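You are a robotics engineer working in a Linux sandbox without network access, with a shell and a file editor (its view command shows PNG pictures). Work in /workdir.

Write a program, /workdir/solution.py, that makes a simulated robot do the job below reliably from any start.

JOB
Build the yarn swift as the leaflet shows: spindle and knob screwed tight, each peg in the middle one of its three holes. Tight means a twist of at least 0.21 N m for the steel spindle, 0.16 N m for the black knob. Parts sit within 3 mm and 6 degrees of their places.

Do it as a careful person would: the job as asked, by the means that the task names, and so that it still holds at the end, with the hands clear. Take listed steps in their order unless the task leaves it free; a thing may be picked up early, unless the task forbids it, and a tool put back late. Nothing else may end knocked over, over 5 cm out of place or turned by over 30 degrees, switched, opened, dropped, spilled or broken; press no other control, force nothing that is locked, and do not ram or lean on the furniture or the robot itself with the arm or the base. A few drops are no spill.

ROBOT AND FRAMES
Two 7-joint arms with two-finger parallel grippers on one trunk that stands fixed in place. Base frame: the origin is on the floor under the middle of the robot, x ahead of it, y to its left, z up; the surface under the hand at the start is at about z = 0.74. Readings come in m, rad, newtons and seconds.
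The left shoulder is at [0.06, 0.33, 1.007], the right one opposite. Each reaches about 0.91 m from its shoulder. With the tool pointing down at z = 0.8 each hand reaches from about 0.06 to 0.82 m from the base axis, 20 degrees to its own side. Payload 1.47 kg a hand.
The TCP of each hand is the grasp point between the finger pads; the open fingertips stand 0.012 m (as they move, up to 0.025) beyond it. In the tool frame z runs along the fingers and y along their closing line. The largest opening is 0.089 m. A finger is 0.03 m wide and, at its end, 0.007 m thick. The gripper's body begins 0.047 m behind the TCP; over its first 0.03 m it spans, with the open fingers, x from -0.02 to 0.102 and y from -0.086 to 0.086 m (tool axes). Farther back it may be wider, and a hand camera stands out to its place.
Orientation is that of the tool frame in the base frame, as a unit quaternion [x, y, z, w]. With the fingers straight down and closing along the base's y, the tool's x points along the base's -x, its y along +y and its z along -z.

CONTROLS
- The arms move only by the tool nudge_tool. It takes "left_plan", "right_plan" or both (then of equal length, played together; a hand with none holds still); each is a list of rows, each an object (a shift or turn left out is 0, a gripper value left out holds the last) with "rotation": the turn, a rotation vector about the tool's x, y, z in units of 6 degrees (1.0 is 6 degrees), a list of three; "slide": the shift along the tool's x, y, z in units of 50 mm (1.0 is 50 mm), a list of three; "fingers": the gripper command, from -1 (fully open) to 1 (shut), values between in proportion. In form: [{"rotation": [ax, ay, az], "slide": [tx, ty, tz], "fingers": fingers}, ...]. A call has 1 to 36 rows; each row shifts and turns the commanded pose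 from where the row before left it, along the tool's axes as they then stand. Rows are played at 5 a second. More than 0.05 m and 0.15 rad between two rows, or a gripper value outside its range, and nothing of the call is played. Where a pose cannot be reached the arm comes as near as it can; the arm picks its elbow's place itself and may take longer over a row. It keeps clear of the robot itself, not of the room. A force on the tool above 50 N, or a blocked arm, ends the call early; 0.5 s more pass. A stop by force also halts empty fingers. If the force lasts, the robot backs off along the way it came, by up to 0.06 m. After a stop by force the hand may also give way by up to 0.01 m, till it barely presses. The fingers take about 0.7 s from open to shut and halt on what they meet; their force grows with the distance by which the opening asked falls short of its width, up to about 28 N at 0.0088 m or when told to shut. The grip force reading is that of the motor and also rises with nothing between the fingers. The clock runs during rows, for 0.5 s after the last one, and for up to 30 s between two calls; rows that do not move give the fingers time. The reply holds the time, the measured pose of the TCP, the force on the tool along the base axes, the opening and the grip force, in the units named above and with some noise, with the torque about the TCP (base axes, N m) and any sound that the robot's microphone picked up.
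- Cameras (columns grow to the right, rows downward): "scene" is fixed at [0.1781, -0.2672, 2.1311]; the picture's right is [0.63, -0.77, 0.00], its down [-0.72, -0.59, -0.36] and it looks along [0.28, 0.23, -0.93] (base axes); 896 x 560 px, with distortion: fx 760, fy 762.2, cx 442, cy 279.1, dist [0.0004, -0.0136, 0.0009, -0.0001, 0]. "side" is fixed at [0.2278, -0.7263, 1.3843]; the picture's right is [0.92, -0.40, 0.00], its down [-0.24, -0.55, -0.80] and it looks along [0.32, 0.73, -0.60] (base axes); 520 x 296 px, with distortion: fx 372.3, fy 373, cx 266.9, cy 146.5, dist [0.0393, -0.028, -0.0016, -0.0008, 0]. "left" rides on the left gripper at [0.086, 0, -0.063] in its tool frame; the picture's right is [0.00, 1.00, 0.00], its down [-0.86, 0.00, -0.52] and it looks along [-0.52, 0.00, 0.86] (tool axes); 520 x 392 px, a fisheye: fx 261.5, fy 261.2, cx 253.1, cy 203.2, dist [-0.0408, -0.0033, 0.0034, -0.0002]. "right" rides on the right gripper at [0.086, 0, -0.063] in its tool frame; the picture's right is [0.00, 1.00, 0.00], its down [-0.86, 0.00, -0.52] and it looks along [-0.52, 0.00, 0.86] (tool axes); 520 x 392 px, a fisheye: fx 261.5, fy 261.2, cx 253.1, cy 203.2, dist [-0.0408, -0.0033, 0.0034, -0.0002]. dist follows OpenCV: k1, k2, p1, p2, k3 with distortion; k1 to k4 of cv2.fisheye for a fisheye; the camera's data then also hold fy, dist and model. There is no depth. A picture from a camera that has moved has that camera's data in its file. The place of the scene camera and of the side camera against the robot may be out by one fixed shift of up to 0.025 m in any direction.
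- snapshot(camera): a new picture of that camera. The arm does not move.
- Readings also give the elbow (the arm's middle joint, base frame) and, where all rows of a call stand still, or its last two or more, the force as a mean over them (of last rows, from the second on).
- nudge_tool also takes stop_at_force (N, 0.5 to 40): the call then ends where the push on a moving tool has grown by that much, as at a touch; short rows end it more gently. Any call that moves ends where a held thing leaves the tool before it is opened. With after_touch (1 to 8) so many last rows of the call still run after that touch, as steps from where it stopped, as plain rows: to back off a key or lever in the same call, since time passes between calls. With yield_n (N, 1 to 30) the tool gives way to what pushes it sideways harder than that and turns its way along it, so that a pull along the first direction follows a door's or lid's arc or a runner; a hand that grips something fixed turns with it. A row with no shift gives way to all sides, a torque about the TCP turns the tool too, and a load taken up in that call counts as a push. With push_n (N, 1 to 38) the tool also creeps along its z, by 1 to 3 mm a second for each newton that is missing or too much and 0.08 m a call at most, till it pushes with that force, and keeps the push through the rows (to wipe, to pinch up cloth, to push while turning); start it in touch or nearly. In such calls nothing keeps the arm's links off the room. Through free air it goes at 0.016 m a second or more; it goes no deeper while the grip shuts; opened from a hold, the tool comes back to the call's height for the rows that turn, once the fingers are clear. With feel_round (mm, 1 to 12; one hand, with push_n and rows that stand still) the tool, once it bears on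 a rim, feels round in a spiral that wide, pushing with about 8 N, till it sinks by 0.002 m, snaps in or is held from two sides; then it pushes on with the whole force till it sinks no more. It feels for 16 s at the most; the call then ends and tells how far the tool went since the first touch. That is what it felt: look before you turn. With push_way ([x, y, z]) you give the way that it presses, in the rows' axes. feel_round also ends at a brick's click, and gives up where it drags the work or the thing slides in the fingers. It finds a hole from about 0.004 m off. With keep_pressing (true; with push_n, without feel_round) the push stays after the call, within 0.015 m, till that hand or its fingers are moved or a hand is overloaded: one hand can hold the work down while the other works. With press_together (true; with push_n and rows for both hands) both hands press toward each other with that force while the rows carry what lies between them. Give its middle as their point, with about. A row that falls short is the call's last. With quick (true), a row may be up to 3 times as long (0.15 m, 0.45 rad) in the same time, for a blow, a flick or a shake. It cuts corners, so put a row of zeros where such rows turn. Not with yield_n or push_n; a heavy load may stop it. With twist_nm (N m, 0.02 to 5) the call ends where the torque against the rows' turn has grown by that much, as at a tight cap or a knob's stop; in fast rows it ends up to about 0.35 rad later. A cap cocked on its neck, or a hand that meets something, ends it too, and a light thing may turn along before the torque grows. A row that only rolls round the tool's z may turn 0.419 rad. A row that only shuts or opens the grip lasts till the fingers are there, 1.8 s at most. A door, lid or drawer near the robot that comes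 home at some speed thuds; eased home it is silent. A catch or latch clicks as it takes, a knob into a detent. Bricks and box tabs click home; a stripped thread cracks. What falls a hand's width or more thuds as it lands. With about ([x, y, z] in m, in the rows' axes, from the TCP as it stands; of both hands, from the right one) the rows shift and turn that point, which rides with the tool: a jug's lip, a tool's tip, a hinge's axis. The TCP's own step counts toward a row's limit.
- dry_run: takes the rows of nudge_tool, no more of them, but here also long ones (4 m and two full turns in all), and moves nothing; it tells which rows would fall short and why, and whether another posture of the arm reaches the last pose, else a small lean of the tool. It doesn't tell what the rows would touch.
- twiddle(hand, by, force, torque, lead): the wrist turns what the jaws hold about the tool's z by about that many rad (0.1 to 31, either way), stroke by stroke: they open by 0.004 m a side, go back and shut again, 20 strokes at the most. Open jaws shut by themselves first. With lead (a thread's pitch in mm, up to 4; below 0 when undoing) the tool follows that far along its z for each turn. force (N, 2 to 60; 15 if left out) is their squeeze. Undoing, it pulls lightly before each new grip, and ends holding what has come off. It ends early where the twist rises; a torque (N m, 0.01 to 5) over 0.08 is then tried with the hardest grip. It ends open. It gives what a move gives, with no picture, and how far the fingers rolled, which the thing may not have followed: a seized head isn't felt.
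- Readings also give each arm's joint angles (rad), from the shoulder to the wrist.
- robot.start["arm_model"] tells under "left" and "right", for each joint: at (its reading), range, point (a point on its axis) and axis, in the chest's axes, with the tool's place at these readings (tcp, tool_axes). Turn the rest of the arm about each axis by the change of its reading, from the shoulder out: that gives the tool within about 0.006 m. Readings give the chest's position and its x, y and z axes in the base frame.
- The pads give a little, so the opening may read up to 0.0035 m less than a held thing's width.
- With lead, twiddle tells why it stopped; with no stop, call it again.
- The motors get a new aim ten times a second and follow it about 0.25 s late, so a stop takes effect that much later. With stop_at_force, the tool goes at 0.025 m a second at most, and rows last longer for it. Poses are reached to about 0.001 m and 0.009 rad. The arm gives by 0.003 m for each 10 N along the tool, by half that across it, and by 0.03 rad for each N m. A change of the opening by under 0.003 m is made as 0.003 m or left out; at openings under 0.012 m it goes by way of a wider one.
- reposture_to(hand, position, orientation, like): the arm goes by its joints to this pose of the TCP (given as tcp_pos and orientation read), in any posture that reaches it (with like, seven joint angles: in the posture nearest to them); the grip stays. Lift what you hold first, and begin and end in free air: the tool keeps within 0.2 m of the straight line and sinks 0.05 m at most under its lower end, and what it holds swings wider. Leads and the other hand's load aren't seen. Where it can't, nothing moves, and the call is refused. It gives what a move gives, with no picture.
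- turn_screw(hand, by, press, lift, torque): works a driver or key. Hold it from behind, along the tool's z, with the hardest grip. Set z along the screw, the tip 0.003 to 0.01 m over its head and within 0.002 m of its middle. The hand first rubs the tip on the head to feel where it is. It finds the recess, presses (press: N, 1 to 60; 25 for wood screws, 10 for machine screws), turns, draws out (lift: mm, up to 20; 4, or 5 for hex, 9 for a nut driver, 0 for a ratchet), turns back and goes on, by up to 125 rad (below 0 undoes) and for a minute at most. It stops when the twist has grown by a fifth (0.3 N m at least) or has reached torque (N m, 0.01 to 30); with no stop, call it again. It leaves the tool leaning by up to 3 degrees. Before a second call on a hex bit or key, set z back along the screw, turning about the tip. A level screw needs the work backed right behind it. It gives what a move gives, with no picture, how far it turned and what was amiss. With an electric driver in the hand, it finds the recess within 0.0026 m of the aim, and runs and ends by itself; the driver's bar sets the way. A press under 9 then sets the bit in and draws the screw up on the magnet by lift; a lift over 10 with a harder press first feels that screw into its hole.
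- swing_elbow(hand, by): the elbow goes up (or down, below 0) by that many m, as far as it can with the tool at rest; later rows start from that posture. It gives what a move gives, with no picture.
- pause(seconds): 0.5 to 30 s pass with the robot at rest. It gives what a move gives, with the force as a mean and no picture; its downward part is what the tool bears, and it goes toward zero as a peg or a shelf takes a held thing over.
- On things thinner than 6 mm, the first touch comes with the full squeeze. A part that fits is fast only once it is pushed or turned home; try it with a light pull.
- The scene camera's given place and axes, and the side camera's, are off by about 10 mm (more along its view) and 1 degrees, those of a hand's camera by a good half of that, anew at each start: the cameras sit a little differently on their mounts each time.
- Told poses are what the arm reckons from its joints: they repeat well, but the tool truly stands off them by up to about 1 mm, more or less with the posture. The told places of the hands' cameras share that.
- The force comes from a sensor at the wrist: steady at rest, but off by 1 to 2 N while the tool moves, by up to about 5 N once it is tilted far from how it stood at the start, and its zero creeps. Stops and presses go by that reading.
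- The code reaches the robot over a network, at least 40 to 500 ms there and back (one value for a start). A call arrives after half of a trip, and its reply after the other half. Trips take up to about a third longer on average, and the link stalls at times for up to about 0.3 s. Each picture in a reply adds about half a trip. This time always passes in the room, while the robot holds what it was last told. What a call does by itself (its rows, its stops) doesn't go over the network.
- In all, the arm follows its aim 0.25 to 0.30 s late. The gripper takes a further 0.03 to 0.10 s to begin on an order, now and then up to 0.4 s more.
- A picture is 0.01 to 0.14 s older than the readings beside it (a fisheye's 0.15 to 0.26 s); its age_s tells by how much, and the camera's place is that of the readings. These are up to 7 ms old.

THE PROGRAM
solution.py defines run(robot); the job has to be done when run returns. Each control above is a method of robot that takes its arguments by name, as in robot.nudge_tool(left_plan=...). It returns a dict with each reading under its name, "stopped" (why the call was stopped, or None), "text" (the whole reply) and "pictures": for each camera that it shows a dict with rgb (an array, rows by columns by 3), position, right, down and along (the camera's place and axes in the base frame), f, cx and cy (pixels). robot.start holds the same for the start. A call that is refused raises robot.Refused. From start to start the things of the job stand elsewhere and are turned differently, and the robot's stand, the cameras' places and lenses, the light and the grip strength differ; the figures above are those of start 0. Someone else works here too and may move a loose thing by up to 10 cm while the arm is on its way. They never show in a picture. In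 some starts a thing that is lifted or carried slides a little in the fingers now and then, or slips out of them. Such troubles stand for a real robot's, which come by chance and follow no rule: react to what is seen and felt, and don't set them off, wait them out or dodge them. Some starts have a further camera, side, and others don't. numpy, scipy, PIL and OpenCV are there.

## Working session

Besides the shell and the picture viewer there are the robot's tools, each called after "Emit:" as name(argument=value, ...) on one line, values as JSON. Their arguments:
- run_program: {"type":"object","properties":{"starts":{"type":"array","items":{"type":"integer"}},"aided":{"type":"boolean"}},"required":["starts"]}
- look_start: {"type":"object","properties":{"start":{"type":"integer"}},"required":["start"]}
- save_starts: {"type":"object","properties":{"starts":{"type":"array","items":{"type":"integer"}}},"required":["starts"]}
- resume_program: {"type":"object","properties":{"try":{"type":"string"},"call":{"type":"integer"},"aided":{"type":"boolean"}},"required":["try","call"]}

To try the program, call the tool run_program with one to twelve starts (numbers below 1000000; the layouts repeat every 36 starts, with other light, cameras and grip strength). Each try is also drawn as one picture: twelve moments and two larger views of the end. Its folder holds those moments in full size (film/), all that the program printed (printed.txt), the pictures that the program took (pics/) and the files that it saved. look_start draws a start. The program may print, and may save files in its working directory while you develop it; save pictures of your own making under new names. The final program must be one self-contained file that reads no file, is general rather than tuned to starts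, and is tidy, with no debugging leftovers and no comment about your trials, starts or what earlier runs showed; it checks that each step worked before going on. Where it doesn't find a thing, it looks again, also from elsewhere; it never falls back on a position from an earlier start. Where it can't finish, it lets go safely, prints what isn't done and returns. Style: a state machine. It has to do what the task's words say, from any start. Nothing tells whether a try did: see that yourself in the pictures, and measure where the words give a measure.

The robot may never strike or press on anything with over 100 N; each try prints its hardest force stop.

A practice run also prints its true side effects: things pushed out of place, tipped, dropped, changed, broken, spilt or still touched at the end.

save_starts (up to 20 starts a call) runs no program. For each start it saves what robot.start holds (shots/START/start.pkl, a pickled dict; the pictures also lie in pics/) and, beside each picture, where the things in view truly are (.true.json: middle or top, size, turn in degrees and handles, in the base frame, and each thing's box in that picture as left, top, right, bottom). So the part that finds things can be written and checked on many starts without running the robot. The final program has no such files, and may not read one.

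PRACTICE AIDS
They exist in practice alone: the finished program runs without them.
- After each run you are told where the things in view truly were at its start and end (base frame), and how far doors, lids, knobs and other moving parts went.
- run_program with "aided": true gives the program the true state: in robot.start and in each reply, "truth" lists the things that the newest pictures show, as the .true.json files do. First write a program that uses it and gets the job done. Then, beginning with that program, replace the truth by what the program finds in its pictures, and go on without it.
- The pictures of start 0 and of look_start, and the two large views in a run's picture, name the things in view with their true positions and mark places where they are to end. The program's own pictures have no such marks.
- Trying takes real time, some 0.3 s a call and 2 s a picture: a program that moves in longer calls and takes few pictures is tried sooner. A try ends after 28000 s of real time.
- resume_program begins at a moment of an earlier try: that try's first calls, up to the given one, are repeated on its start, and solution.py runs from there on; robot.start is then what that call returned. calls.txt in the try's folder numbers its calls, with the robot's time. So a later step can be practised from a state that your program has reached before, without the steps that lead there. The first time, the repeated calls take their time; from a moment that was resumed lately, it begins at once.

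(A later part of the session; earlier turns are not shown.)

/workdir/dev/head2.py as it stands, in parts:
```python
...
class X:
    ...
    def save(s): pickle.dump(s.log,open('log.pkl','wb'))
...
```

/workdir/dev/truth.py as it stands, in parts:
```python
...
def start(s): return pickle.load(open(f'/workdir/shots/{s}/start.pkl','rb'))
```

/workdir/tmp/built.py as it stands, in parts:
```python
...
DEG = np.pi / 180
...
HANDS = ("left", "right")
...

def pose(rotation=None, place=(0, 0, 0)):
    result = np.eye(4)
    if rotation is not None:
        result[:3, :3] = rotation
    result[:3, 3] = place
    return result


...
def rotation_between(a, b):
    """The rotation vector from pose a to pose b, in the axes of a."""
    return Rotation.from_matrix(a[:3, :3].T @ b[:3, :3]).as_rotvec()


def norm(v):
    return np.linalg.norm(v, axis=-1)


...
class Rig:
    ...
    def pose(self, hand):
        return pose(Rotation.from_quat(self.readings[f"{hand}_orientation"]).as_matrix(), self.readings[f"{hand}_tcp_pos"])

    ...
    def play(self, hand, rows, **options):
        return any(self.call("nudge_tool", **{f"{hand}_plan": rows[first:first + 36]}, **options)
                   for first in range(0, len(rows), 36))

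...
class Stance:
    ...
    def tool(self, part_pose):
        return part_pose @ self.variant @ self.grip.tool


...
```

```bash
cd /workdir && cat src/d_plan.py
```

```text
# ---------------------------------------------------------------------------------------------
# Ways to hold the parts
# ---------------------------------------------------------------------------------------------

ARMS, FEET = ("beech arm", "walnut arm"), ("beech foot", "walnut foot")
BARS = ARMS + FEET


@dataclass(eq=False)
class Grip:
    """The tool's pose in a part's frame. mounts: whether the part can be fitted while held so."""
    tool: np.ndarray
    width: float
    cost: float
    mounts: bool


def pinch(width, point, tilt=0, aside=0, depth=0, frame=np.eye(4), cost=0.0, mounts=False):
    """A grip (mm, degrees) with a point of the part depth behind the fingertips and aside from their middle."""
    tool = frame @ moved(pointing_down(0, tilt * DEG), np.array(point) * MM)
    return Grip(tool @ shift(-aside * MM, 0, depth * MM - fingertip(width * MM)), width * MM, cost, mounts)


def bar_grips(shape, places, tilts, rolls=(0,)):
    """Grips across a bar's +x half, tilted along it and rolled about it.

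    places: distances from its middle, below zero with the camera outside, and their costs.
    """
    grips = []
    for (place, cost), tilt, roll in itertools.product(places, tilts, rolls):
        slant = abs(wrap(roll, 90))
        width, height = np.ptp(shape.corners, axis=0)[[2, 1] if round(roll / 90) % 2 else [1, 2]] / MM
        low = 2.5 + 15 * abs(np.sin(tilt * DEG)) + (width / 2 + 13) * np.sin(slant * DEG) - height / 2
        frame = shift(*shape.middle) @ turn(z=np.pi * (place < 0)) @ turn(x=roll * DEG)
        grips.append(pinch(width + slant / 8, (place, 0, low), tilt, frame=frame, mounts=roll == 0,
                           cost=cost + abs(tilt) / 40 + slant / 2))
    return grips


def drum_grips(width, height, mounts):
    """Grips across a round part from all slants, firm ones and ones that keep clear of the table."""
    return [pinch(width, (0, 0, height), tilt, aside, depth, mounts=mounts,
                  cost=cost + abs(np.sin(tilt * DEG)) + abs(aside) / 15)
            for tilt in range(-180, 180, 12) for aside in (-9, 0, 9) for depth, cost in ((0.5, 3.5), (2.5, 1.4), (6, 0.5))]


BAR_PLACES = ((42, 0), (-42, 0.8), (70, 2.5), (-70, 3.3))
LEANING_GRIPS = {kind: bar_grips(SHAPES[kind], BAR_PLACES, (0, 15, -15), (9, -9, 16, -16)) for kind in BARS}
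GRIPS = {kind: bar_grips(SHAPES[kind], BAR_PLACES, (0, 15, -15, 30), (0, 90, -90, 180)) for kind in BARS}
GRIPS.update({
    "spacer": [pinch(27, (0, 0, 12), mounts=True)] + drum_grips(27, 16, True),
    "ring": [pinch(26.5, (0, 0, 1.5), mounts=True)] + drum_grips(26.5, 4.5, True),
    "knob": [pinch(30, (0, 0, 6), mounts=True)] + drum_grips(30, 13, False),
    "spindle": [pinch(8, (0, 0, 75), mounts=True), pinch(8, (0, 0, 84), cost=1.5, mounts=True),
                *(pinch(29.5, (0, 0, 29), side * tilt, 0, 6, cost=abs(tilt - 90) / 40)
                  for side in (-1, 1) for tilt in (70, 90, 110, 125)),
                *(pinch(16, (0, 0, radius), 0, aside, frame=shift(z=29 * MM) @ turn(x=np.pi / 2),
                        cost=radius / 4 + abs(aside) / 12) for radius in (7, 9) for aside in (-8, 0, 8)),
                *(pinch(8, (0, 0, place), side * tilt, 0, depth, cost=1 + abs(place - 35) / 30 + abs(tilt - 98) / 30)
                  for side in (-1, 1) for place, tilt, depth in (
                      (3, 98, 10), (3, 120, 9), (58, 98, 6), (68, 98, 5), (80, 98, 4), (95, 98, 3),
                      (57, 80, 4), (57, 68, 2), (72, 80, 2.5), (72, 68, 0)))],
    "peg": [pinch(14, (0, 0, 35), mounts=True), pinch(14, (0, 0, 44), cost=2.0, mounts=True),
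            *(pinch(14, (0, 0, place), side * (90 + tilt), 0, depth, cost=place / 30 + abs(tilt) / 15)
              for side in (-1, 1) for place in (20, 50, 75)
              for tilt, depth in ((0, 4), (20, 1), (-20, 1), (35, -3), (-35, -3)))],
})
FOOT_HOLDS = bar_grips(SHAPES["beech foot"], ((84, 0),), (-25, -33, -41, -50)) + \
    bar_grips(SHAPES["beech foot"], ((-84, 0.3),), (20, 33))
ARM_HOLDS = bar_grips(SHAPES["beech arm"], ((147, 0),), (0, -15, -30)) + \
    bar_grips(SHAPES["beech arm"], ((-147, 0.3),), (0, 15, 30))
COLLAR_HOLDS = [pinch(29.5, (0, 0, 28), -40, -8, 1.5), pinch(29.5, (0, 0, 28), -33, -8, 1.5, cost=0.5)]


@lru_cache(maxsize=None)
def symmetries(kind, step=15):
    """The turns, in a part's frame, that leave it looking the same."""
    if kind in BARS:
        return [np.eye(4), turn(z=np.pi)]
    middle = SHAPES[kind].middle
    flips = [np.eye(4), shift(*middle) @ turn(y=np.pi) @ shift(*-middle)][:2 if kind in ("spacer", "ring") else 1]
    return [flip @ turn(z=angle * DEG) for flip in flips for angle in range(0, 360, step)]


# ---------------------------------------------------------------------------------------------
# Planning
# ---------------------------------------------------------------------------------------------

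HOVER = 55 * MM
STANDOFF = 65 * MM


class Relief:
    """A height map of what stands on the table. The hands come to everything from straight above."""

    ORIGIN, SIZE = np.array([-0.1, -0.8]), np.array([650, 800])
    CROWDING = ((0, 8.0), (1, 4.0), (2, 2.0), (3, 1.0), (5, 0.3), (7, 0.0))

    def __init__(self, points):
        heights = np.full(self.SIZE, TABLE, np.float32)
        np.maximum.at(heights, self.cells(points), points[:, 2])
        self.maps = {0: cv2.morphologyEx(heights, cv2.MORPH_CLOSE, np.ones((5, 5)))}

    def cells(self, points):
        cells = np.clip(np.rint((points[..., :2] - self.ORIGIN) / CELL).astype(int), 0, self.SIZE - 1)
        return cells[..., 0], cells[..., 1]

    def widened(self, margin):
        if margin not in self.maps:
            self.maps[margin] = cv2.dilate(self.maps[0], cv2.getStructuringElement(cv2.MORPH_ELLIPSE, (2 * margin + 1,) * 2))
        return self.maps[margin]

    def rise(self, points, margin=12):
        """How far the points must rise to be over everything within margin cells of them."""
        return (self.widened(margin)[self.cells(points)] - points[:, 2]).max()

    def crowding(self, tool, opening):
        """A cost for how close the gripper comes to things beside it; infinity if it touches."""
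        skin = gripper(opening).skin
        points = apply(tool, skin)
        points[:, 2] -= 4 * MM * ramp(fingertip(opening) - skin[:, 2], 0.01, 0.04)
        cells, crowding = self.cells(points), np.inf
        for margin, cost in self.CROWDING:
            if (self.widened(margin)[cells] > points[:, 2] - 0.5 * MM).any():
                break
            crowding = cost
        return crowding

    def distances(self):
        """How far each cell is from the nearest thing."""
        return cv2.distanceTransform((self.maps[0] < TABLE + 2 * MM).astype(np.uint8), cv2.DIST_L2, 5) * CELL


@dataclass
class Stance:
    """A hand at a part that is turned by variant, and how wide the hand opens there."""
    cost: float
    hand: str
    grip: Grip
    variant: np.ndarray
    opening: float

    def tool(self, part_pose):
        return part_pose @ self.variant @ self.grip.tool


@dataclass
class Transfer:
    """How a part is taken and set down. With a meeting it changes hands there, in the receiver's stance."""
    cost: float
    take: Stance
    give: Stance
    meeting: np.ndarray = None
    receiver: Stance = None


def cheapest(options):
    return min((option for option in options if option), key=lambda option: option.cost, default=None)


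@lru_cache(maxsize=None)
def shared_grips(kind, first, second):
    """The turns of the second grip at which a hand can take the part over from one with the first."""
    def gap(relative, openings, backs):
        points = apply(relative, gripper(openings[1]).skin)
        return min(gripper(openings[0]).distance(points + back).min() for back in backs)

    variants, ways = [], (0, 0.5 * STANDOFF, STANDOFF)
    for variant in symmetries(kind, 45):
        relative = inverse(first.tool) @ variant @ second.tool
        if (gap(relative, (first.width, second.width + 0.024), [-way * relative[:3, 2] for way in ways]) > 5 * MM
                and gap(relative, (first.width + 0.016, second.width), [way * UP for way in ways]) > 5 * MM):
            variants.append(variant)
    return variants


class Planner:
    """Chooses stances among the things on the table.

    The targets are about to be gripped. failures: how often each hand and grip has led to a mishap.
    """

    def __init__(self, arms, obstacles, targets, failures):
        self.arms, self.failures = arms, failures
        self.bare = Relief(obstacles)
        self.full = Relief(np.vstack([obstacles] + [body.skin() for body in targets])) if targets else self.bare

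    def stance(self, hand, grip, part_pose, variants, taking=True, rise=HOVER, sequel=lambda tool: [], penalty=lambda tool: 0):
        """The best stance with this grip, or None. sequel: the poses that the hand goes on to; penalty: a further cost."""
        arm, relief, best = self.arms[hand], self.full if taking else self.bare, None
        tools = [part_pose @ variant @ grip.tool for variant in variants]
        doubt = 3 * max(self.failures[hand, grip] - 1, 0)
        strains = [doubt + max(arm.strain(each) + penalty(each) for each in [tool, *sequel(tool)]) for tool in tools]
        for k in np.argsort(strains):
            limit, later = best.cost if best else np.inf, sequel(tools[k])
            if strains[k] >= limit:
                break
            shut = max(self.bare.crowding(tool, grip.width) for tool in [tools[k], *later])
            if strains[k] + shut >= limit:
                continue
            crowding, opening = min((relief.crowding(tools[k], grip.width + play) + abs(play - 0.022) * 10, grip.width + play)
                                    for play in (0.030, 0.022, 0.016, 0.012, 0.008))
            cost = strains[k] + max(shut, crowding)
            if cost < limit and arm.reaches(tools[k], moved(tools[k], rise * UP), *later[-1:]):
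                best = Stance(cost, hand, grip, variants[k], opening)
        return best

    def hold(self, hands, grips, part_pose, variants, **options):
        """The best stance of any of the hands with any of the grips, or None."""
        stances = [self.stance(hand, grip, part_pose, variants, **options) for hand in hands for grip in grips]
        return min(filter(None, stances), key=lambda stance: stance.cost + stance.grip.cost, default=None)

    def carry(self, body, grips, goal, variants, hands=HANDS, **options):
        """The best way to take the part to the goal in one hand, or None."""
        best = None
        for grip, hand in itertools.product(sorted(grips, key=lambda grip: grip.cost), hands):
            if best and grip.cost + 2.0 >= best.cost:
                break
            take = self.stance(hand, grip, body.pose, symmetries(body.kind))
            if give := take and self.stance(hand, grip, goal, variants, False, **options):
                best = cheapest([best, Transfer(grip.cost + take.cost + give.cost, take, give)])
        return best

    def hand_over(self, body, grips, goal, variants, hands=HANDS, **options):
        """The best way to take the part in one hand and bring it to the goal in the other, or None."""
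        takes = [self.stance(OTHER[hand], grip, body.pose, symmetries(body.kind)) for hand in hands for grip in GRIPS[body.kind]]
        gives = [self.stance(hand, grip, goal, variants, False, **options) for hand in hands for grip in grips]
        pairs = [Transfer(take.cost + take.grip.cost + give.cost + give.grip.cost, take, give)
                 for take, give in itertools.product(filter(None, takes), filter(None, gives)) if take.hand != give.hand]
        for pair in sorted(pairs, key=lambda pair: pair.cost):
            for variant, meeting in self.meetings(body, pair):
                pair.meeting = meeting
                pair.receiver = Stance(0.0, pair.give.hand, pair.give.grip, variant, pair.give.grip.width + 0.024)
                return pair
        return None

    def meetings(self, body, pair):
        """Poses in the air at which both hands can hold the part, with the turn of the receiver's grip.

        Crossed closing lines come first, since each pair of pads then squares the part for the other.
        """
        giver, receiver, options = self.arms[pair.take.hand], self.arms[pair.give.hand], []
        first = pair.take.grip.tool
        for variant in shared_grips(body.kind, pair.take.grip, pair.give.grip):
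            second = variant @ pair.give.grip.tool
            across, down = unit((first - second)[:3, 2]), (first + second)[:3, 2]
            downs = [unit(down)] if norm(down) > 0.3 else [unit(np.cross(across, side * first[:3, 1])) for side in (-1, 1)]
            for down, heading, x, y in itertools.product(downs, (60, 90, 120), (0.42, 0.52), (-0.1, 0.0, 0.1)):
                upright = pose(np.array([across, np.cross(across, down), -down]))
                meeting = shift(x, y, TABLE + 0.15) @ turn(z=-giver.side * heading * DEG) @ upright @ shift(*-body.shape.middle)
                strain = giver.strain(meeting @ first) + receiver.strain(meeting @ second)
                options.append((strain + abs(y) + 5 * abs(first[:3, 1] @ second[:3, 1]), variant, meeting))
        for cost, variant, meeting in sorted(options, key=lambda option: option[0]):
            tools = [meeting @ first, meeting @ variant @ pair.give.grip.tool]
            if np.isfinite(cost):
                points = np.vstack([body.at(meeting).skin()] + [apply(tool, gripper(0.06).skin) for tool in tools])
                lift = (max(self.bare.rise(points), TABLE + 0.04 - points[:, 2].min()) + 0.025) * UP
                if all(arm.reaches(moved(tool, lift), moved(tool, lift) @ shift(z=-STANDOFF))
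                       for arm, tool in zip((giver, receiver), tools)):
                    yield variant, moved(meeting, lift)

    def free_spots(self, body, attitude, area, site, keep_out, for_both):
        """Poses in which the part can lie on a clear spot away from the site, the best first."""
        distances, spots = self.bare.distances(), []
        places = np.mgrid[area[0, 0]:area[1, 0]:0.015, area[0, 1]:area[1, 1]:0.015, TABLE:TABLE + 0.5].reshape(3, -1).T
        near, far = np.sort([norm((places - arm.pivots[0])[:, :2]) for arm in self.arms.values()], 0)
        costs = norm(places - body.middle) + 4 * np.maximum((far if for_both else near) - 0.62, 0) + 4 * np.maximum(0.3 - near, 0)
        costs += 20 * np.maximum(0.31 - places[:, 0], 0)
        for angle in np.arange(0, 360, 15) * DEG:
            lying = turn(z=angle) @ resting(body.kind, attitude)
            skin = apply(lying, body.shape.skin)[:, :2]
            points = places[:, None, :2] + np.unique(np.rint(skin / 0.012), axis=0) * 0.012
            room = np.minimum(distances[self.bare.cells(points)], norm(points - site[:2]) - keep_out + 0.03).min(1)
            inside = ((points > area[0]) & (points < area[1])).all((1, 2))
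            merit = np.where(inside & (room > 0.025), costs + 8 * np.maximum(0.05 - room, 0), np.inf)
            spots.append((merit.min(), moved(lying, places[merit.argmin()])))
        spots.sort(key=lambda spot: spot[0])
        turns = symmetries(body.kind, 90) if len(body.shape.drums) and abs(attitude[2, 2]) < 0.99 else [np.eye(4)]
        return [spot @ each for merit, spot in spots if np.isfinite(merit) and merit < spots[0][0] + 0.12 for each in turns]

    def viewpoint(self, place, hands, points, avoid):
        """A hand and a pose for it that looks down at the place aslant, from a heading unlike those to avoid.

        The points ride on the tool and stay clear of everything.
        """
        options = []
        for hand, heading, tilt in itertools.product(hands, np.arange(0, 360, 20) * DEG, np.array([-15, 0, 15]) * DEG):
            tool = pointing_down(heading, tilt)
            tool = moved(tool, place + [0, 0, 0.01] - apply(tool, [-0.03, 0, 0.13]))
            tool = moved(tool, max(self.bare.rise(apply(tool, points)) + 0.03, 0) * UP)
            alike = sum(abs(wrap(heading - other)) < 90 * DEG for other in avoid)
            options.append((self.arms[hand].strain(tool) + 3 * alike + 10 * tool[2, 3] + (tilt < 0), hand, tool))
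        for _, hand, tool in sorted(options, key=lambda option: option[0]):
            if self.arms[hand].reaches(tool):
                return hand, tool
        raise Mishap("no hand can look at that place")

    def route(self, hand, start, goal, points, floor):
        """Poses a row apart that take the points, which ride on the tool, over everything on the way."""
        arm = self.arms[hand]
        ends = [np.r_[tool[:3, 3], arm.twist(tool), attitude_of(tool)[1]] for tool in (start, goal)]
        change = ends[1] - ends[0]
        turning = abs(change[3] + arm.azimuth(goal[:3, 3]) - arm.azimuth(start[:3, 3]))
        count = int(max(norm(change[:3]) / 0.035, np.hypot(turning, norm(change[4:])) / 0.125)) + 1
        tools = [moved(turn(*v[4:]) @ pose(arm.upright(v[:3], v[3])[:3, :3]), v[:3]) for v in np.linspace(*ends, count + 1)]
        heights = []
        for tool in tools:
            placed = apply(tool, points)
            heights.append(tool[2, 3] + max(self.bare.rise(placed) + 0.015, floor - placed[:, 2].min(), 0))
        heights = np.minimum(np.maximum.accumulate(heights), np.maximum.accumulate(heights[::-1])[::-1])
        heights = cv2.dilate(heights, np.ones(3)).ravel()
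        corners = [start, *(arm.drawn_in(moved(tool, (height - tool[2, 3]) * UP)) for tool, height in zip(tools, heights)), goal]
        return [step for a, b in zip(corners, corners[1:]) if not np.allclose(a, b, atol=0.3 * MM)
                for step in straight(a, b, 0.045)]
```

```bash
cd /workdir && python3 - <<'E'
from PIL import Image
import json
ns=['225_left','228_right','234_right','247_right','249_right','251_right']
W=Image.new('RGB',(1560,784))
for k,n in enumerate(ns):
    W.paste(Image.open(f'runs/049_start129/pics/{n}.png'),(520*(k%3),392*(k//3)))
    print(n,json.load(open(f'runs/049_start129/pics/{n}.json')))
W.save('tmp/v.png')
E
cat > solution.py <<'E'
def run(robot):
    print(robot.start["text"])
E
```

```text
225_left {'position': [0.5342, -0.0802, 0.9659], 'right': [-0.0239, -0.9997, -0.0054], 'down': [-0.8541, 0.0176, 0.5197], 'along': [-0.5194, 0.0171, -0.8543], 'f': 261.5, 'cx': 253.1, 'cy': 203.2, 'fy': 261.2, 'dist': [-0.0408, -0.0033, 0.0034, -0.0002], 'model': 'fisheye', 'age_s': 0.22}
228_right {'position': [0.8667, -0.3502, 1.0051], 'right': [0.2564, -0.9666, -0.002], 'down': [-0.963, -0.2552, -0.0862], 'along': [0.0828, 0.024, -0.9962], 'f': 261.5, 'cx': 253.1, 'cy': 203.2, 'fy': 261.2, 'dist': [-0.0408, -0.0033, 0.0034, -0.0002], 'model': 'fisheye', 'age_s': 0.214}
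234_right {'position': [0.5098, -0.0672, 1.0094], 'right': [0.489, -0.8723, 0.0001], 'down': [-0.8692, -0.4873, -0.0839], 'along': [0.0732, 0.0409, -0.9965], 'f': 261.5, 'cx': 253.1, 'cy': 203.2, 'fy': 261.2, 'dist': [-0.0408, -0.0033, 0.0034, -0.0002], 'model': 'fisheye', 'age_s': 0.224}
247_right {'position': [0.5291, 0.0252, 0.9843], 'right': [0.8644, -0.5026, 0.0062], 'down': [-0.4336, -0.7393, 0.5152], 'along': [-0.2543, -0.4481, -0.8571], 'f': 261.5, 'cx': 253.1, 'cy': 203.2, 'fy': 261.2, 'dist': [-0.0408, -0.0033, 0.0034, -0.0002], 'model': 'fisheye', 'age_s': 0.201}
249_right {'position': [0.5604, -0.1503, 0.9825], 'right': [-0.6405, -0.7679, -0.0032], 'down': [-0.6572, 0.5461, 0.5193], 'along': [-0.3971, 0.3347, -0.8545], 'f': 261.5, 'cx': 253.1, 'cy': 203.2, 'fy': 261.2, 'dist': [-0.0408, -0.0033, 0.0034, -0.0002], 'model': 'fisheye', 'age_s': 0.207}
251_right {'position': [0.5121, -0.0454, 1.0103], 'right': [0.4738, -0.8806, -0.0043], 'down': [-0.8772, -0.4717, -0.0899], 'along': [0.0771, 0.0463, -0.9959], 'f': 261.5, 'cx': 253.1, 'cy': 203.2, 'fy': 261.2, 'dist': [-0.0408, -0.0033, 0.0034, -0.0002], 'model': 'fisheye', 'age_s': 0.202}
```

View /workdir/tmp/v.png

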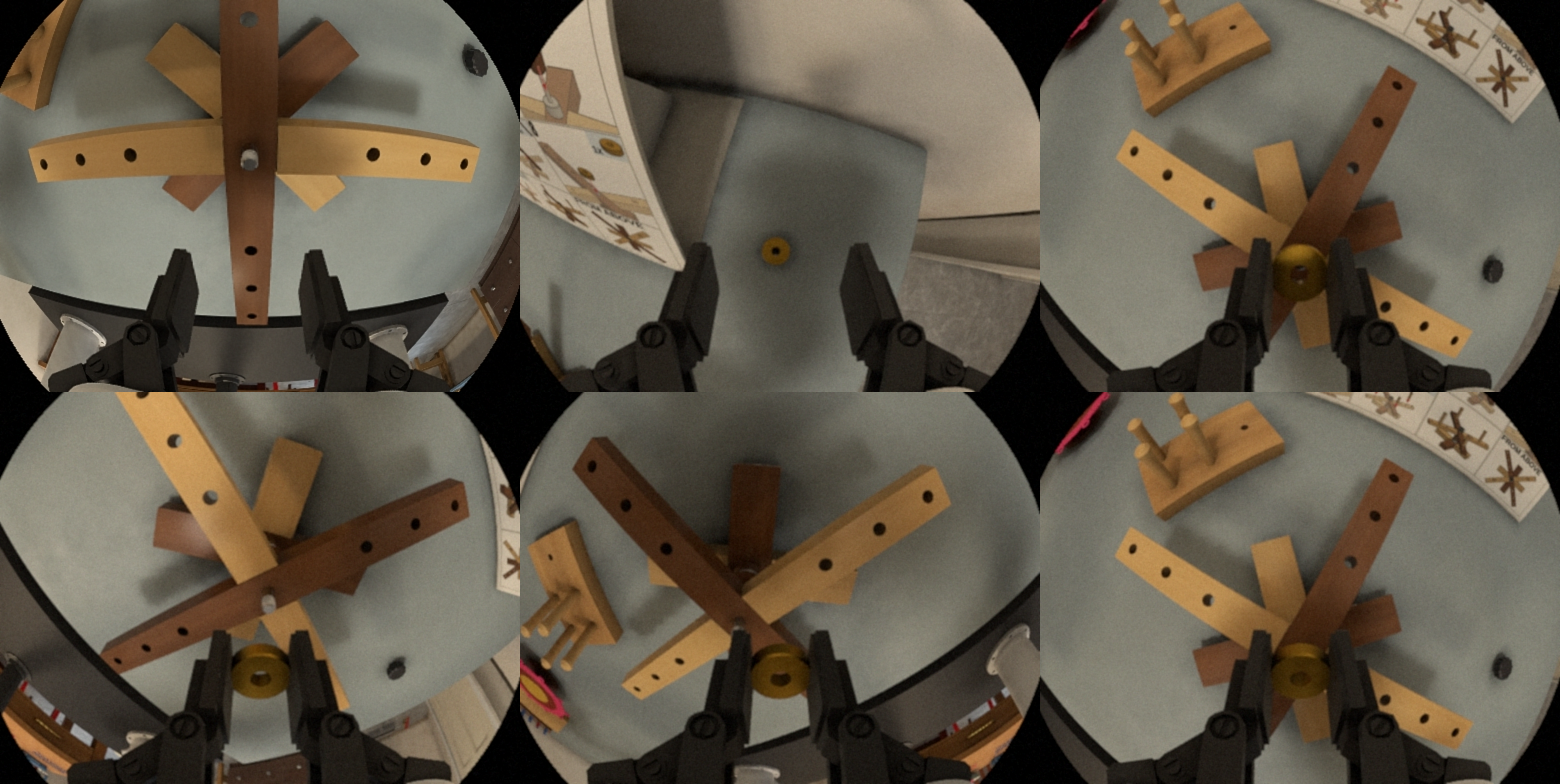

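Emit:
resume_program(try="049_start129", call=201)

```text
start 129: the program ran to its end; ended at 505 s after 0 calls; force stops 1, the hardest at 143 N; side effects: sw arm1 is still touched; sw ring1 is still touched; sw ring1 does not stay where it was left; picture: runs/050_start129/film.png
truly, at the start (base frame, m): beech foot middle [0.612, -0.075, 0.753], turned -51.0 degrees; walnut foot middle [0.66, -0.236, 0.753], turned 165.0 degrees; beech arm middle [0.415, 0.182, 0.749], turned 61.0 degrees; walnut arm middle [0.413, -0.172, 0.749], turned -109.0 degrees; wooden spacer middle [0.639, -0.317, 0.753], turned -176.0 degrees; brass bearing ring middle [0.533, -0.376, 0.744], turned 112.0 degrees; brass bearing ring middle [0.841, -0.354, 0.744], turned -41.0 degrees; wooden peg middle [0.597, 0.191, 0.798], turned 59.0 degrees; wooden peg middle [0.571, 0.148, 0.798], turned 59.0 degrees; wooden peg middle [0.64, 0.165, 0.798], turned 59.0 degrees; wooden peg middle [0.614, 0.123, 0.798], turned 59.0 degrees; steel spindle middle [0.761, 0.253, 0.751], turned 151.0 degrees; black knob middle [0.575, -0.316, 0.75], turned 15.0 degrees; starched round mat middle [0.625, 0.52, 0.788], turned -79.0 degrees; drying stand middle [0.625, 0.52, 0.763], turned 90.0 degrees
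truly, at the end (base frame, m): beech foot middle [0.489, -0.055, 0.753], turned 44.0 degrees; walnut foot middle [0.489, -0.055, 0.753], turned 135.0 degrees; beech arm middle [0.49, -0.055, 0.825], turned 89.0 degrees; walnut arm middle [0.49, -0.055, 0.825], turned -1.0 degrees; wooden spacer middle [0.49, -0.055, 0.795], turned -148.0 degrees; brass bearing ring middle [0.49, -0.055, 0.812], turned 140.0 degrees; brass bearing ring middle [0.484, -0.072, 0.867], turned -40.0 degrees; wooden peg middle [0.597, 0.191, 0.798], turned 59.0 degrees; wooden peg middle [0.571, 0.148, 0.798], turned 59.0 degrees; wooden peg middle [0.64, 0.165, 0.798], turned 59.0 degrees; wooden peg middle [0.614, 0.123, 0.798], turned 59.0 degrees; steel spindle middle [0.489, -0.055, 0.799], turned 34.0 degrees; black knob middle [0.575, -0.316, 0.75], turned 15.0 degrees; peg block middle [0.627, 0.144, 0.753], turned -121.0 degrees; starched round mat middle [0.625, 0.52, 0.788], turned -79.0 degrees; drying stand middle [0.625, 0.52, 0.763], turned 90.0 degrees
time_s: 505.3
left_tcp_pos: [0.3821, 0.4375, 1.0309]
left_orientation: [0.988, 0.157, 0.004, 0.0]
left_contact_force: [0.8, -0.7, 0.9]
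left_moment: [0.06, 0.12, 0.01]
left_gripper_width: 0.0504
left_grip_force: 0.0
left_joint angles: [-0.129, -0.49, -0.159, 2.316, -0.075, 1.304, 0.066]
left_elbow: [-0.033, 0.3259, 1.29]
right_tcp_pos: [0.4716, -0.0752, 0.8709]
right_orientation: [0.925, 0.243, 0.282, -0.081]
right_contact_force: [-3.5, 0.6, -4.3]
right_moment: [0.07, -0.5, -0.07]
right_gripper_width: 0.0248
right_grip_force: 27.4
right_joint angles: [0.508, 0.016, -0.068, 2.616, -0.588, -0.099, 0.529]
right_elbow: [0.1111, -0.3057, 1.299]
right joints allow a turn about the tool's z of: [2.618, -3.665]
chest position: [0.0004, 0.0, 1.0069]
chest axes: [[1.0, 0.0, -0.0003], [0.0, 1.0, 0.0001], [0.0003, -0.0001, 1.0]]
stops so far: 1, the hardest at 143 N
stopped in row 5 (right hand): the force on the tool passed its limit at 143 N (the readings are from after the stop); the commanded pose is now the measured one
```

Emit:
resume_program(try="049_start129", call=195)

```text
start 129: the program ran to its end; ended at 498 s after 0 calls; force stops 0; side effects: sw ring1 is still touched; picture: runs/051_start129/film.png
truly, at the start (base frame, m): beech foot middle [0.612, -0.075, 0.753], turned -51.0 degrees; walnut foot middle [0.66, -0.236, 0.753], turned 165.0 degrees; beech arm middle [0.415, 0.182, 0.749], turned 61.0 degrees; walnut arm middle [0.413, -0.172, 0.749], turned -109.0 degrees; wooden spacer middle [0.639, -0.317, 0.753], turned -176.0 degrees; brass bearing ring middle [0.533, -0.376, 0.744], turned 112.0 degrees; brass bearing ring middle [0.841, -0.354, 0.744], turned -41.0 degrees; wooden peg middle [0.597, 0.191, 0.798], turned 59.0 degrees; wooden peg middle [0.571, 0.148, 0.798], turned 59.0 degrees; wooden peg middle [0.64, 0.165, 0.798], turned 59.0 degrees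; wooden peg middle [0.614, 0.123, 0.798], turned 59.0 degrees; steel spindle middle [0.761, 0.253, 0.751], turned 151.0 degrees; black knob middle [0.575, -0.316, 0.75], turned 15.0 degrees; starched round mat middle [0.625, 0.52, 0.788], turned -79.0 degrees; drying stand middle [0.625, 0.52, 0.763], turned 90.0 degrees
truly, at the end (base frame, m): beech foot middle [0.49, -0.079, 0.753], turned 44.0 degrees; walnut foot middle [0.49, -0.079, 0.753], turned 135.0 degrees; beech arm middle [0.49, -0.079, 0.825], turned 89.0 degrees; walnut arm middle [0.489, -0.079, 0.825], turned -1.0 degrees; wooden spacer middle [0.49, -0.078, 0.795], turned -147.0 degrees; brass bearing ring middle [0.49, -0.079, 0.812], turned 141.0 degrees; brass bearing ring middle [0.489, -0.078, 0.882], turned -36.0 degrees; wooden peg middle [0.597, 0.191, 0.798], turned 59.0 degrees; wooden peg middle [0.571, 0.148, 0.798], turned 59.0 degrees; wooden peg middle [0.64, 0.165, 0.798], turned 59.0 degrees; wooden peg middle [0.614, 0.123, 0.798], turned 59.0 degrees; steel spindle middle [0.49, -0.079, 0.799], turned 34.0 degrees; black knob middle [0.575, -0.316, 0.75], turned 15.0 degrees; peg block middle [0.627, 0.144, 0.753], turned -121.0 degrees; starched round mat middle [0.625, 0.52, 0.788], turned -79.0 degrees; drying stand middle [0.625, 0.52, 0.763], turned 90.0 degrees
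time_s: 497.5
left_tcp_pos: [0.3806, 0.4403, 1.0289]
left_orientation: [0.987, 0.162, 0.002, 0.002]
left_contact_force: [0.4, 0.2, 0.2]
left_mean force: [0.28, 0.12, 0.17]
left_moment: [-0.03, 0.06, 0.01]
left_gripper_width: 0.0504
left_grip_force: 0.0
left_joint angles: [-0.133, -0.487, -0.164, 2.318, -0.075, 1.304, 0.068]
left_elbow: [-0.0319, 0.3259, 1.2899]
right_tcp_pos: [0.4815, -0.083, 0.9071]
right_orientation: [0.92, 0.241, 0.298, -0.077]
right_contact_force: [-0.6, 0.3, 0.4]
right_mean force: [-0.85, 0.36, 0.43]
right_moment: [-0.06, -0.05, -0.03]
right_gripper_width: 0.0253
right_grip_force: 27.7
right_joint angles: [0.667, -0.086, -0.194, 2.627, -0.319, -0.03, 0.278]
right_elbow: [0.087, -0.3219, 1.3032]
right joints allow a turn about the tool's z of: [4.014, -4.014]
chest position: [0.0001, 0.0001, 1.0069]
chest axes: [[1.0, 0.0, 0.0], [0.0, 1.0, 0.0], [0.0, 0.0, 1.0]]
```

Emit:
resume_program(try="049_start129", call=200)

```text
start 129: the program ran to its end; ended at 504 s after 0 calls; force stops 0; side effects: sw ring1 is still touched; sw ring1 does not stay where it was left; picture: runs/052_start129/film.png
truly, at the start (base frame, m): beech foot middle [0.612, -0.075, 0.753], turned -51.0 degrees; walnut foot middle [0.66, -0.236, 0.753], turned 165.0 degrees; beech arm middle [0.415, 0.182, 0.749], turned 61.0 degrees; walnut arm middle [0.413, -0.172, 0.749], turned -109.0 degrees; wooden spacer middle [0.639, -0.317, 0.753], turned -176.0 degrees; brass bearing ring middle [0.533, -0.376, 0.744], turned 112.0 degrees; brass bearing ring middle [0.841, -0.354, 0.744], turned -41.0 degrees; wooden peg middle [0.597, 0.191, 0.798], turned 59.0 degrees; wooden peg middle [0.571, 0.148, 0.798], turned 59.0 degrees; wooden peg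 middle [0.64, 0.165, 0.798], turned 59.0 degrees; wooden peg middle [0.614, 0.123, 0.798], turned 59.0 degrees; steel spindle middle [0.761, 0.253, 0.751], turned 151.0 degrees; black knob middle [0.575, -0.316, 0.75], turned 15.0 degrees; starched round mat middle [0.625, 0.52, 0.788], turned -79.0 degrees; drying stand middle [0.625, 0.52, 0.763], turned 90.0 degrees
truly, at the end (base frame, m): beech foot middle [0.49, -0.079, 0.753], turned 44.0 degrees; walnut foot middle [0.49, -0.079, 0.753], turned 135.0 degrees; beech arm middle [0.49, -0.079, 0.825], turned 89.0 degrees; walnut arm middle [0.489, -0.079, 0.825], turned -1.0 degrees; wooden spacer middle [0.49, -0.078, 0.795], turned -147.0 degrees; brass bearing ring middle [0.488, -0.076, 0.864], turned -37.0 degrees; wooden peg middle [0.597, 0.191, 0.798], turned 59.0 degrees; wooden peg middle [0.571, 0.148, 0.798], turned 59.0 degrees; wooden peg middle [0.64, 0.165, 0.798], turned 59.0 degrees; wooden peg middle [0.614, 0.123, 0.798], turned 59.0 degrees; steel spindle middle [0.49, -0.079, 0.799], turned 34.0 degrees; black knob middle [0.575, -0.316, 0.75], turned 15.0 degrees; peg block middle [0.627, 0.144, 0.753], turned -121.0 degrees; starched round mat middle [0.625, 0.52, 0.788], turned -79.0 degrees; drying stand middle [0.625, 0.52, 0.763], turned 90.0 degrees; leaflet middle [0.889, -0.07, 0.873], turned -90.0 degrees
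time_s: 503.5
left_tcp_pos: [0.3804, 0.4402, 1.0291]
left_orientation: [0.987, 0.163, 0.002, 0.002]
left_contact_force: [0.5, -0.2, 0.5]
left_mean force: [0.4, 0.21, 0.33]
left_moment: [0.03, 0.09, 0.0]
left_gripper_width: 0.0504
left_grip_force: 0.0
left_joint angles: [-0.133, -0.487, -0.166, 2.318, -0.075, 1.304, 0.066]
left_elbow: [-0.0319, 0.3269, 1.2899]
right_tcp_pos: [0.4894, -0.0869, 0.8989]
right_orientation: [0.921, 0.23, 0.306, -0.076]
right_contact_force: [4.1, -3.2, 4.9]
right_mean force: [-0.16, -0.03, 0.37]
right_moment: [0.11, 0.53, 0.25]
right_gripper_width: 0.0253
right_grip_force: 27.7
right_joint angles: [0.508, -0.037, -0.094, 2.604, -0.553, -0.079, 0.49]
right_elbow: [0.099, -0.3139, 1.3022]
right joints allow a turn about the tool's z of: [4.189, -3.665]
chest position: [0.0, -0.0003, 1.0069]
chest axes: [[1.0, 0.0, 0.0001], [0.0, 1.0, 0.0004], [-0.0001, -0.0004, 1.0]]
```

```bash
cd /workdir && cp tmp/final_v3.py solution.py && cat dev/runlib.py && cat dev/build.py && python3 - <<'E'
import pickle,glob
s=pickle.load(open(sorted(glob.glob('shots/*/start.pkl'))[0],'rb'))
import numpy as np
for h in ('left','right'):
    m=s['arm_model'][h]
    for k in m: print(h,k,np.round(m[k],3).tolist())
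E
```

```text
from lib import *
import built
class Run:
    def __init__(s,name):
        s.start,s.log,s.marks=pickle.load(open(f'/workdir/runs/{name}/log.pkl','rb'))
    def builder(s,n):
        """state at the last mark at or before call n"""
        m=[m for m in s.marks if m[0]<=n][-1]
        class F: start=s.start; Refused=KeyError
        if 'rgb' not in F.start['pictures']['left']: pass
        b=restore(F,m[2]); b.rig.readings=s.readings(m[0]); return b
    def readings(s,n):
        for name,k,r in s.log[:n][::-1]:
            if name!='snapshot' and isinstance(r,dict): return r
        return s.start
    def view(s,n,mounts=None):
        """n: 1-based call number of a snapshot"""
        name,k,r=s.log[n-1]; assert name=='snapshot',name; h=k['camera']; rd=s.readings(n)
        mounts=mounts or s.builder(max(n,s.marks[min(1,len(s.marks)-1)][0])).rig.mounts
        return View(r['pictures'][h],h,mounts[h],[Body('gripper',gripper(rd[x+'_gripper_width']),tool(rd,x)) for x in HANDS])
    def truth(s,n,name):
        return [t for t in s.log[n-1][2].get('truth',[]) if NAMES.get(t['name'],t['name'])==name]
    def show(s,a,b):
        for i in range(a,min(b,len(s.log))+1):
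            name,k,r=s.log[i-1]
            if name=='snapshot': print(i,'snap',k['camera']); continue
            if not isinstance(r,dict): print(i,name,r); continue
            h=k.get('hand') or ('left' if 'left_plan' in k else 'right')
            print(i,name[:5],h[0],len(k.get(h+'_plan',[])),{a:b for a,b in k.items() if a not in('hand','left_plan','right_plan','position','like','orientation','about')},'t%.1f'%r['time_s'],(np.array(r[h+'_tcp_pos'])*1000).round(1),'F',r[h+'_contact_force'],'M',r[h+'_moment'],'w%.1f'%(r[h+'_gripper_width']*1000),r['stopped'] or '')
def sheet(R,ns,bodies=None,s=1.3,out='tmp/a.png',cols=2):
    ims=[]
    for n in ns:
        v=R.view(n); b=R.builder(n); bs=bodies or b.scene.bodies(); im=drawfit(v,bs,s); cv2.putText(im,'%d %s'%(n,v.hand),(5,20),0,0.6,(0,255,255),2); ims.append(im)
    while len(ims)%cols: ims.append(ims[0]*0)
    cv2.imwrite(out,np.vstack([np.hstack(ims[i:i+cols]) for i in range(0,len(ims),cols)]))
def zoom(v,bodies,centre,half=55,s=5,others=None):
    im=drawfit(v,bodies,s,others); c=(v.pixels(centre)*s).astype(int); h=half*s
    im=cv2.copyMakeBorder(im,h,h,h,h,0); return im[c[1]:c[1]+2*h,c[0]:c[0]+2*h]
"""build.py final | dev [extra.py] | resume RUN CALL [extra.py]"""
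import sys,glob,re,pickle,zlib,base64
src=''.join(open(f).read() for f in sorted(glob.glob('/workdir/src/[a-z]_*.py')))
mode=sys.argv[1]
if mode=='final': out=''.join(l for l in src.splitlines(True) if not l.rstrip().endswith('#DEV'))
else:
    out=src+open('/workdir/dev/devtail.py').read(); rest=sys.argv[2:]
    if mode=='resume':
        start,log,marks=pickle.load(open(f'/workdir/runs/{rest[0]}/log.pkl','rb'))
        n,state,blob=[m for m in marks if m[0]==int(rest[1])][0]
        first={k:start[k] for k in ('arm_model','chest axes','chest position')}; first['pictures']={h:{k:v for k,v in start['pictures'][h].items() if k!='rgb'} for h in ('left','right')}
        out+='\nDEV["resume"]=%r\n'%base64.b64encode(zlib.compress(pickle.dumps((first,state,blob)))); rest=rest[2:]; calls=open(f'/workdir/runs/{sys.argv[2]}/calls.txt').read().splitlines(); print('resume at',n,state,'-> call',n+len(calls)-len(log))
    for f in rest: out+='\n'+open(f).read()
open('/workdir/solution.py','w').write(out); compile(out,'solution.py','exec'); print(len(out.splitlines()),'lines')
left at [1.355, -0.431, -0.998, 2.127, -0.375, 1.278, -2.629]
left range [[-3.054, 3.054], [-2.025, 2.059], [-3.054, 3.054], [-0.052, 3.159], [-3.054, 3.054], [-1.658, 3.107], [-3.054, 3.054]]
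left point [[0.06, 0.33, 0.0], [0.06, 0.33, 0.0], [0.034, 0.45, 0.266], [0.082, 0.434, 0.278], [0.4, 0.287, 0.249], [0.4, 0.287, 0.249], [0.466, 0.25, 0.152]]
left axis [[0.0, 0.0, -1.0], [0.977, 0.214, 0.0], [0.089, -0.408, -0.909], [0.365, 0.862, -0.351], [-0.834, 0.471, 0.288], [0.492, 0.871, 0.0], [-0.001, 0.0, 1.0]]Traceback (most recent call last):
  File "<stdin>", line 6, in <module>
    return _wrapfunc(a, 'round', decimals=decimals, out=out)
    return _wrapit(obj, method, *args, **kwds)
    result = getattr(arr, method)(*args, **kwds)
numpy._core._exceptions._UFuncOutputCastingError: Cannot cast ufunc 'multiply' output from dtype('float64') to dtype('bool') with casting rule 'same_kind'
```

```bash
cd /workdir && ls runs/*/log.pkl | wc -l && cat > tmp/q6.py <<'E'
import sys; sys.path.insert(0,'/workdir/dev')
from runlib import *
import os
out=[]
for d in sorted(glob.glob('runs/*/log.pkl')):
    name=d.split('/')[1]
    try: start,log,marks=pickle.load(open(d,'rb'))
    except Exception as e: print(name,'err',repr(e)[:60]); continue
    prev=start
    st={m[0]:m[1] for m in marks}; cur=''
    for i,(c,k,r) in enumerate(log,1):
        cur=st.get(i-1,cur)
        if not isinstance(r,dict) or c=='snapshot': continue
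        if c=='nudge_tool' and not r['stopped'] and 'about' not in k and 'push_n' not in k:
            for h in HANDS:
                if h+'_plan' not in k: continue
                T=tool(prev,h); T0=T.copy()
                for row in k[h+'_plan']:
                    T=T@pose(Rotation.from_rotvec(np.array(row.get('rotation',[0,0,0]))*6*DEG).as_matrix(),np.array(row.get('slide',[0,0,0]))*0.05)
                M=tool(r,h)
                out.append((name,i,h,cur,norm((M-T)[:3,3])*1000,np.degrees(norm(rotation_between(M,T))),norm((T-T0)[:3,3])*1000,len(k[h+'_plan']),np.array(prev[h+'_joint angles']),np.array(r[h+'_joint angles']),M,'fingers' in str(k)))
        prev=r
pickle.dump(out,open('tmp/q6.pkl','wb')); print(len(out))
E
time python3 tmp/q6.py
```

```text
122
004_start3 err ValueError('too many values to unpack (expected 3)')
005_start3 err ValueError('too many values to unpack (expected 3)')
006_start3 err ValueError('too many values to unpack (expected 3)')
007_start3 err ValueError('not enough values to unpack (expected 3, got 0)'Traceback (most recent call last):
  File "/workdir/tmp/q6.py", line 10, in <module>
    st={m[0]:m[1] for m in marks}; cur=''
        ~^^^
KeyError: 0

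real	0m0.629s
user	0m0.554s
sys	0m0.098s
```

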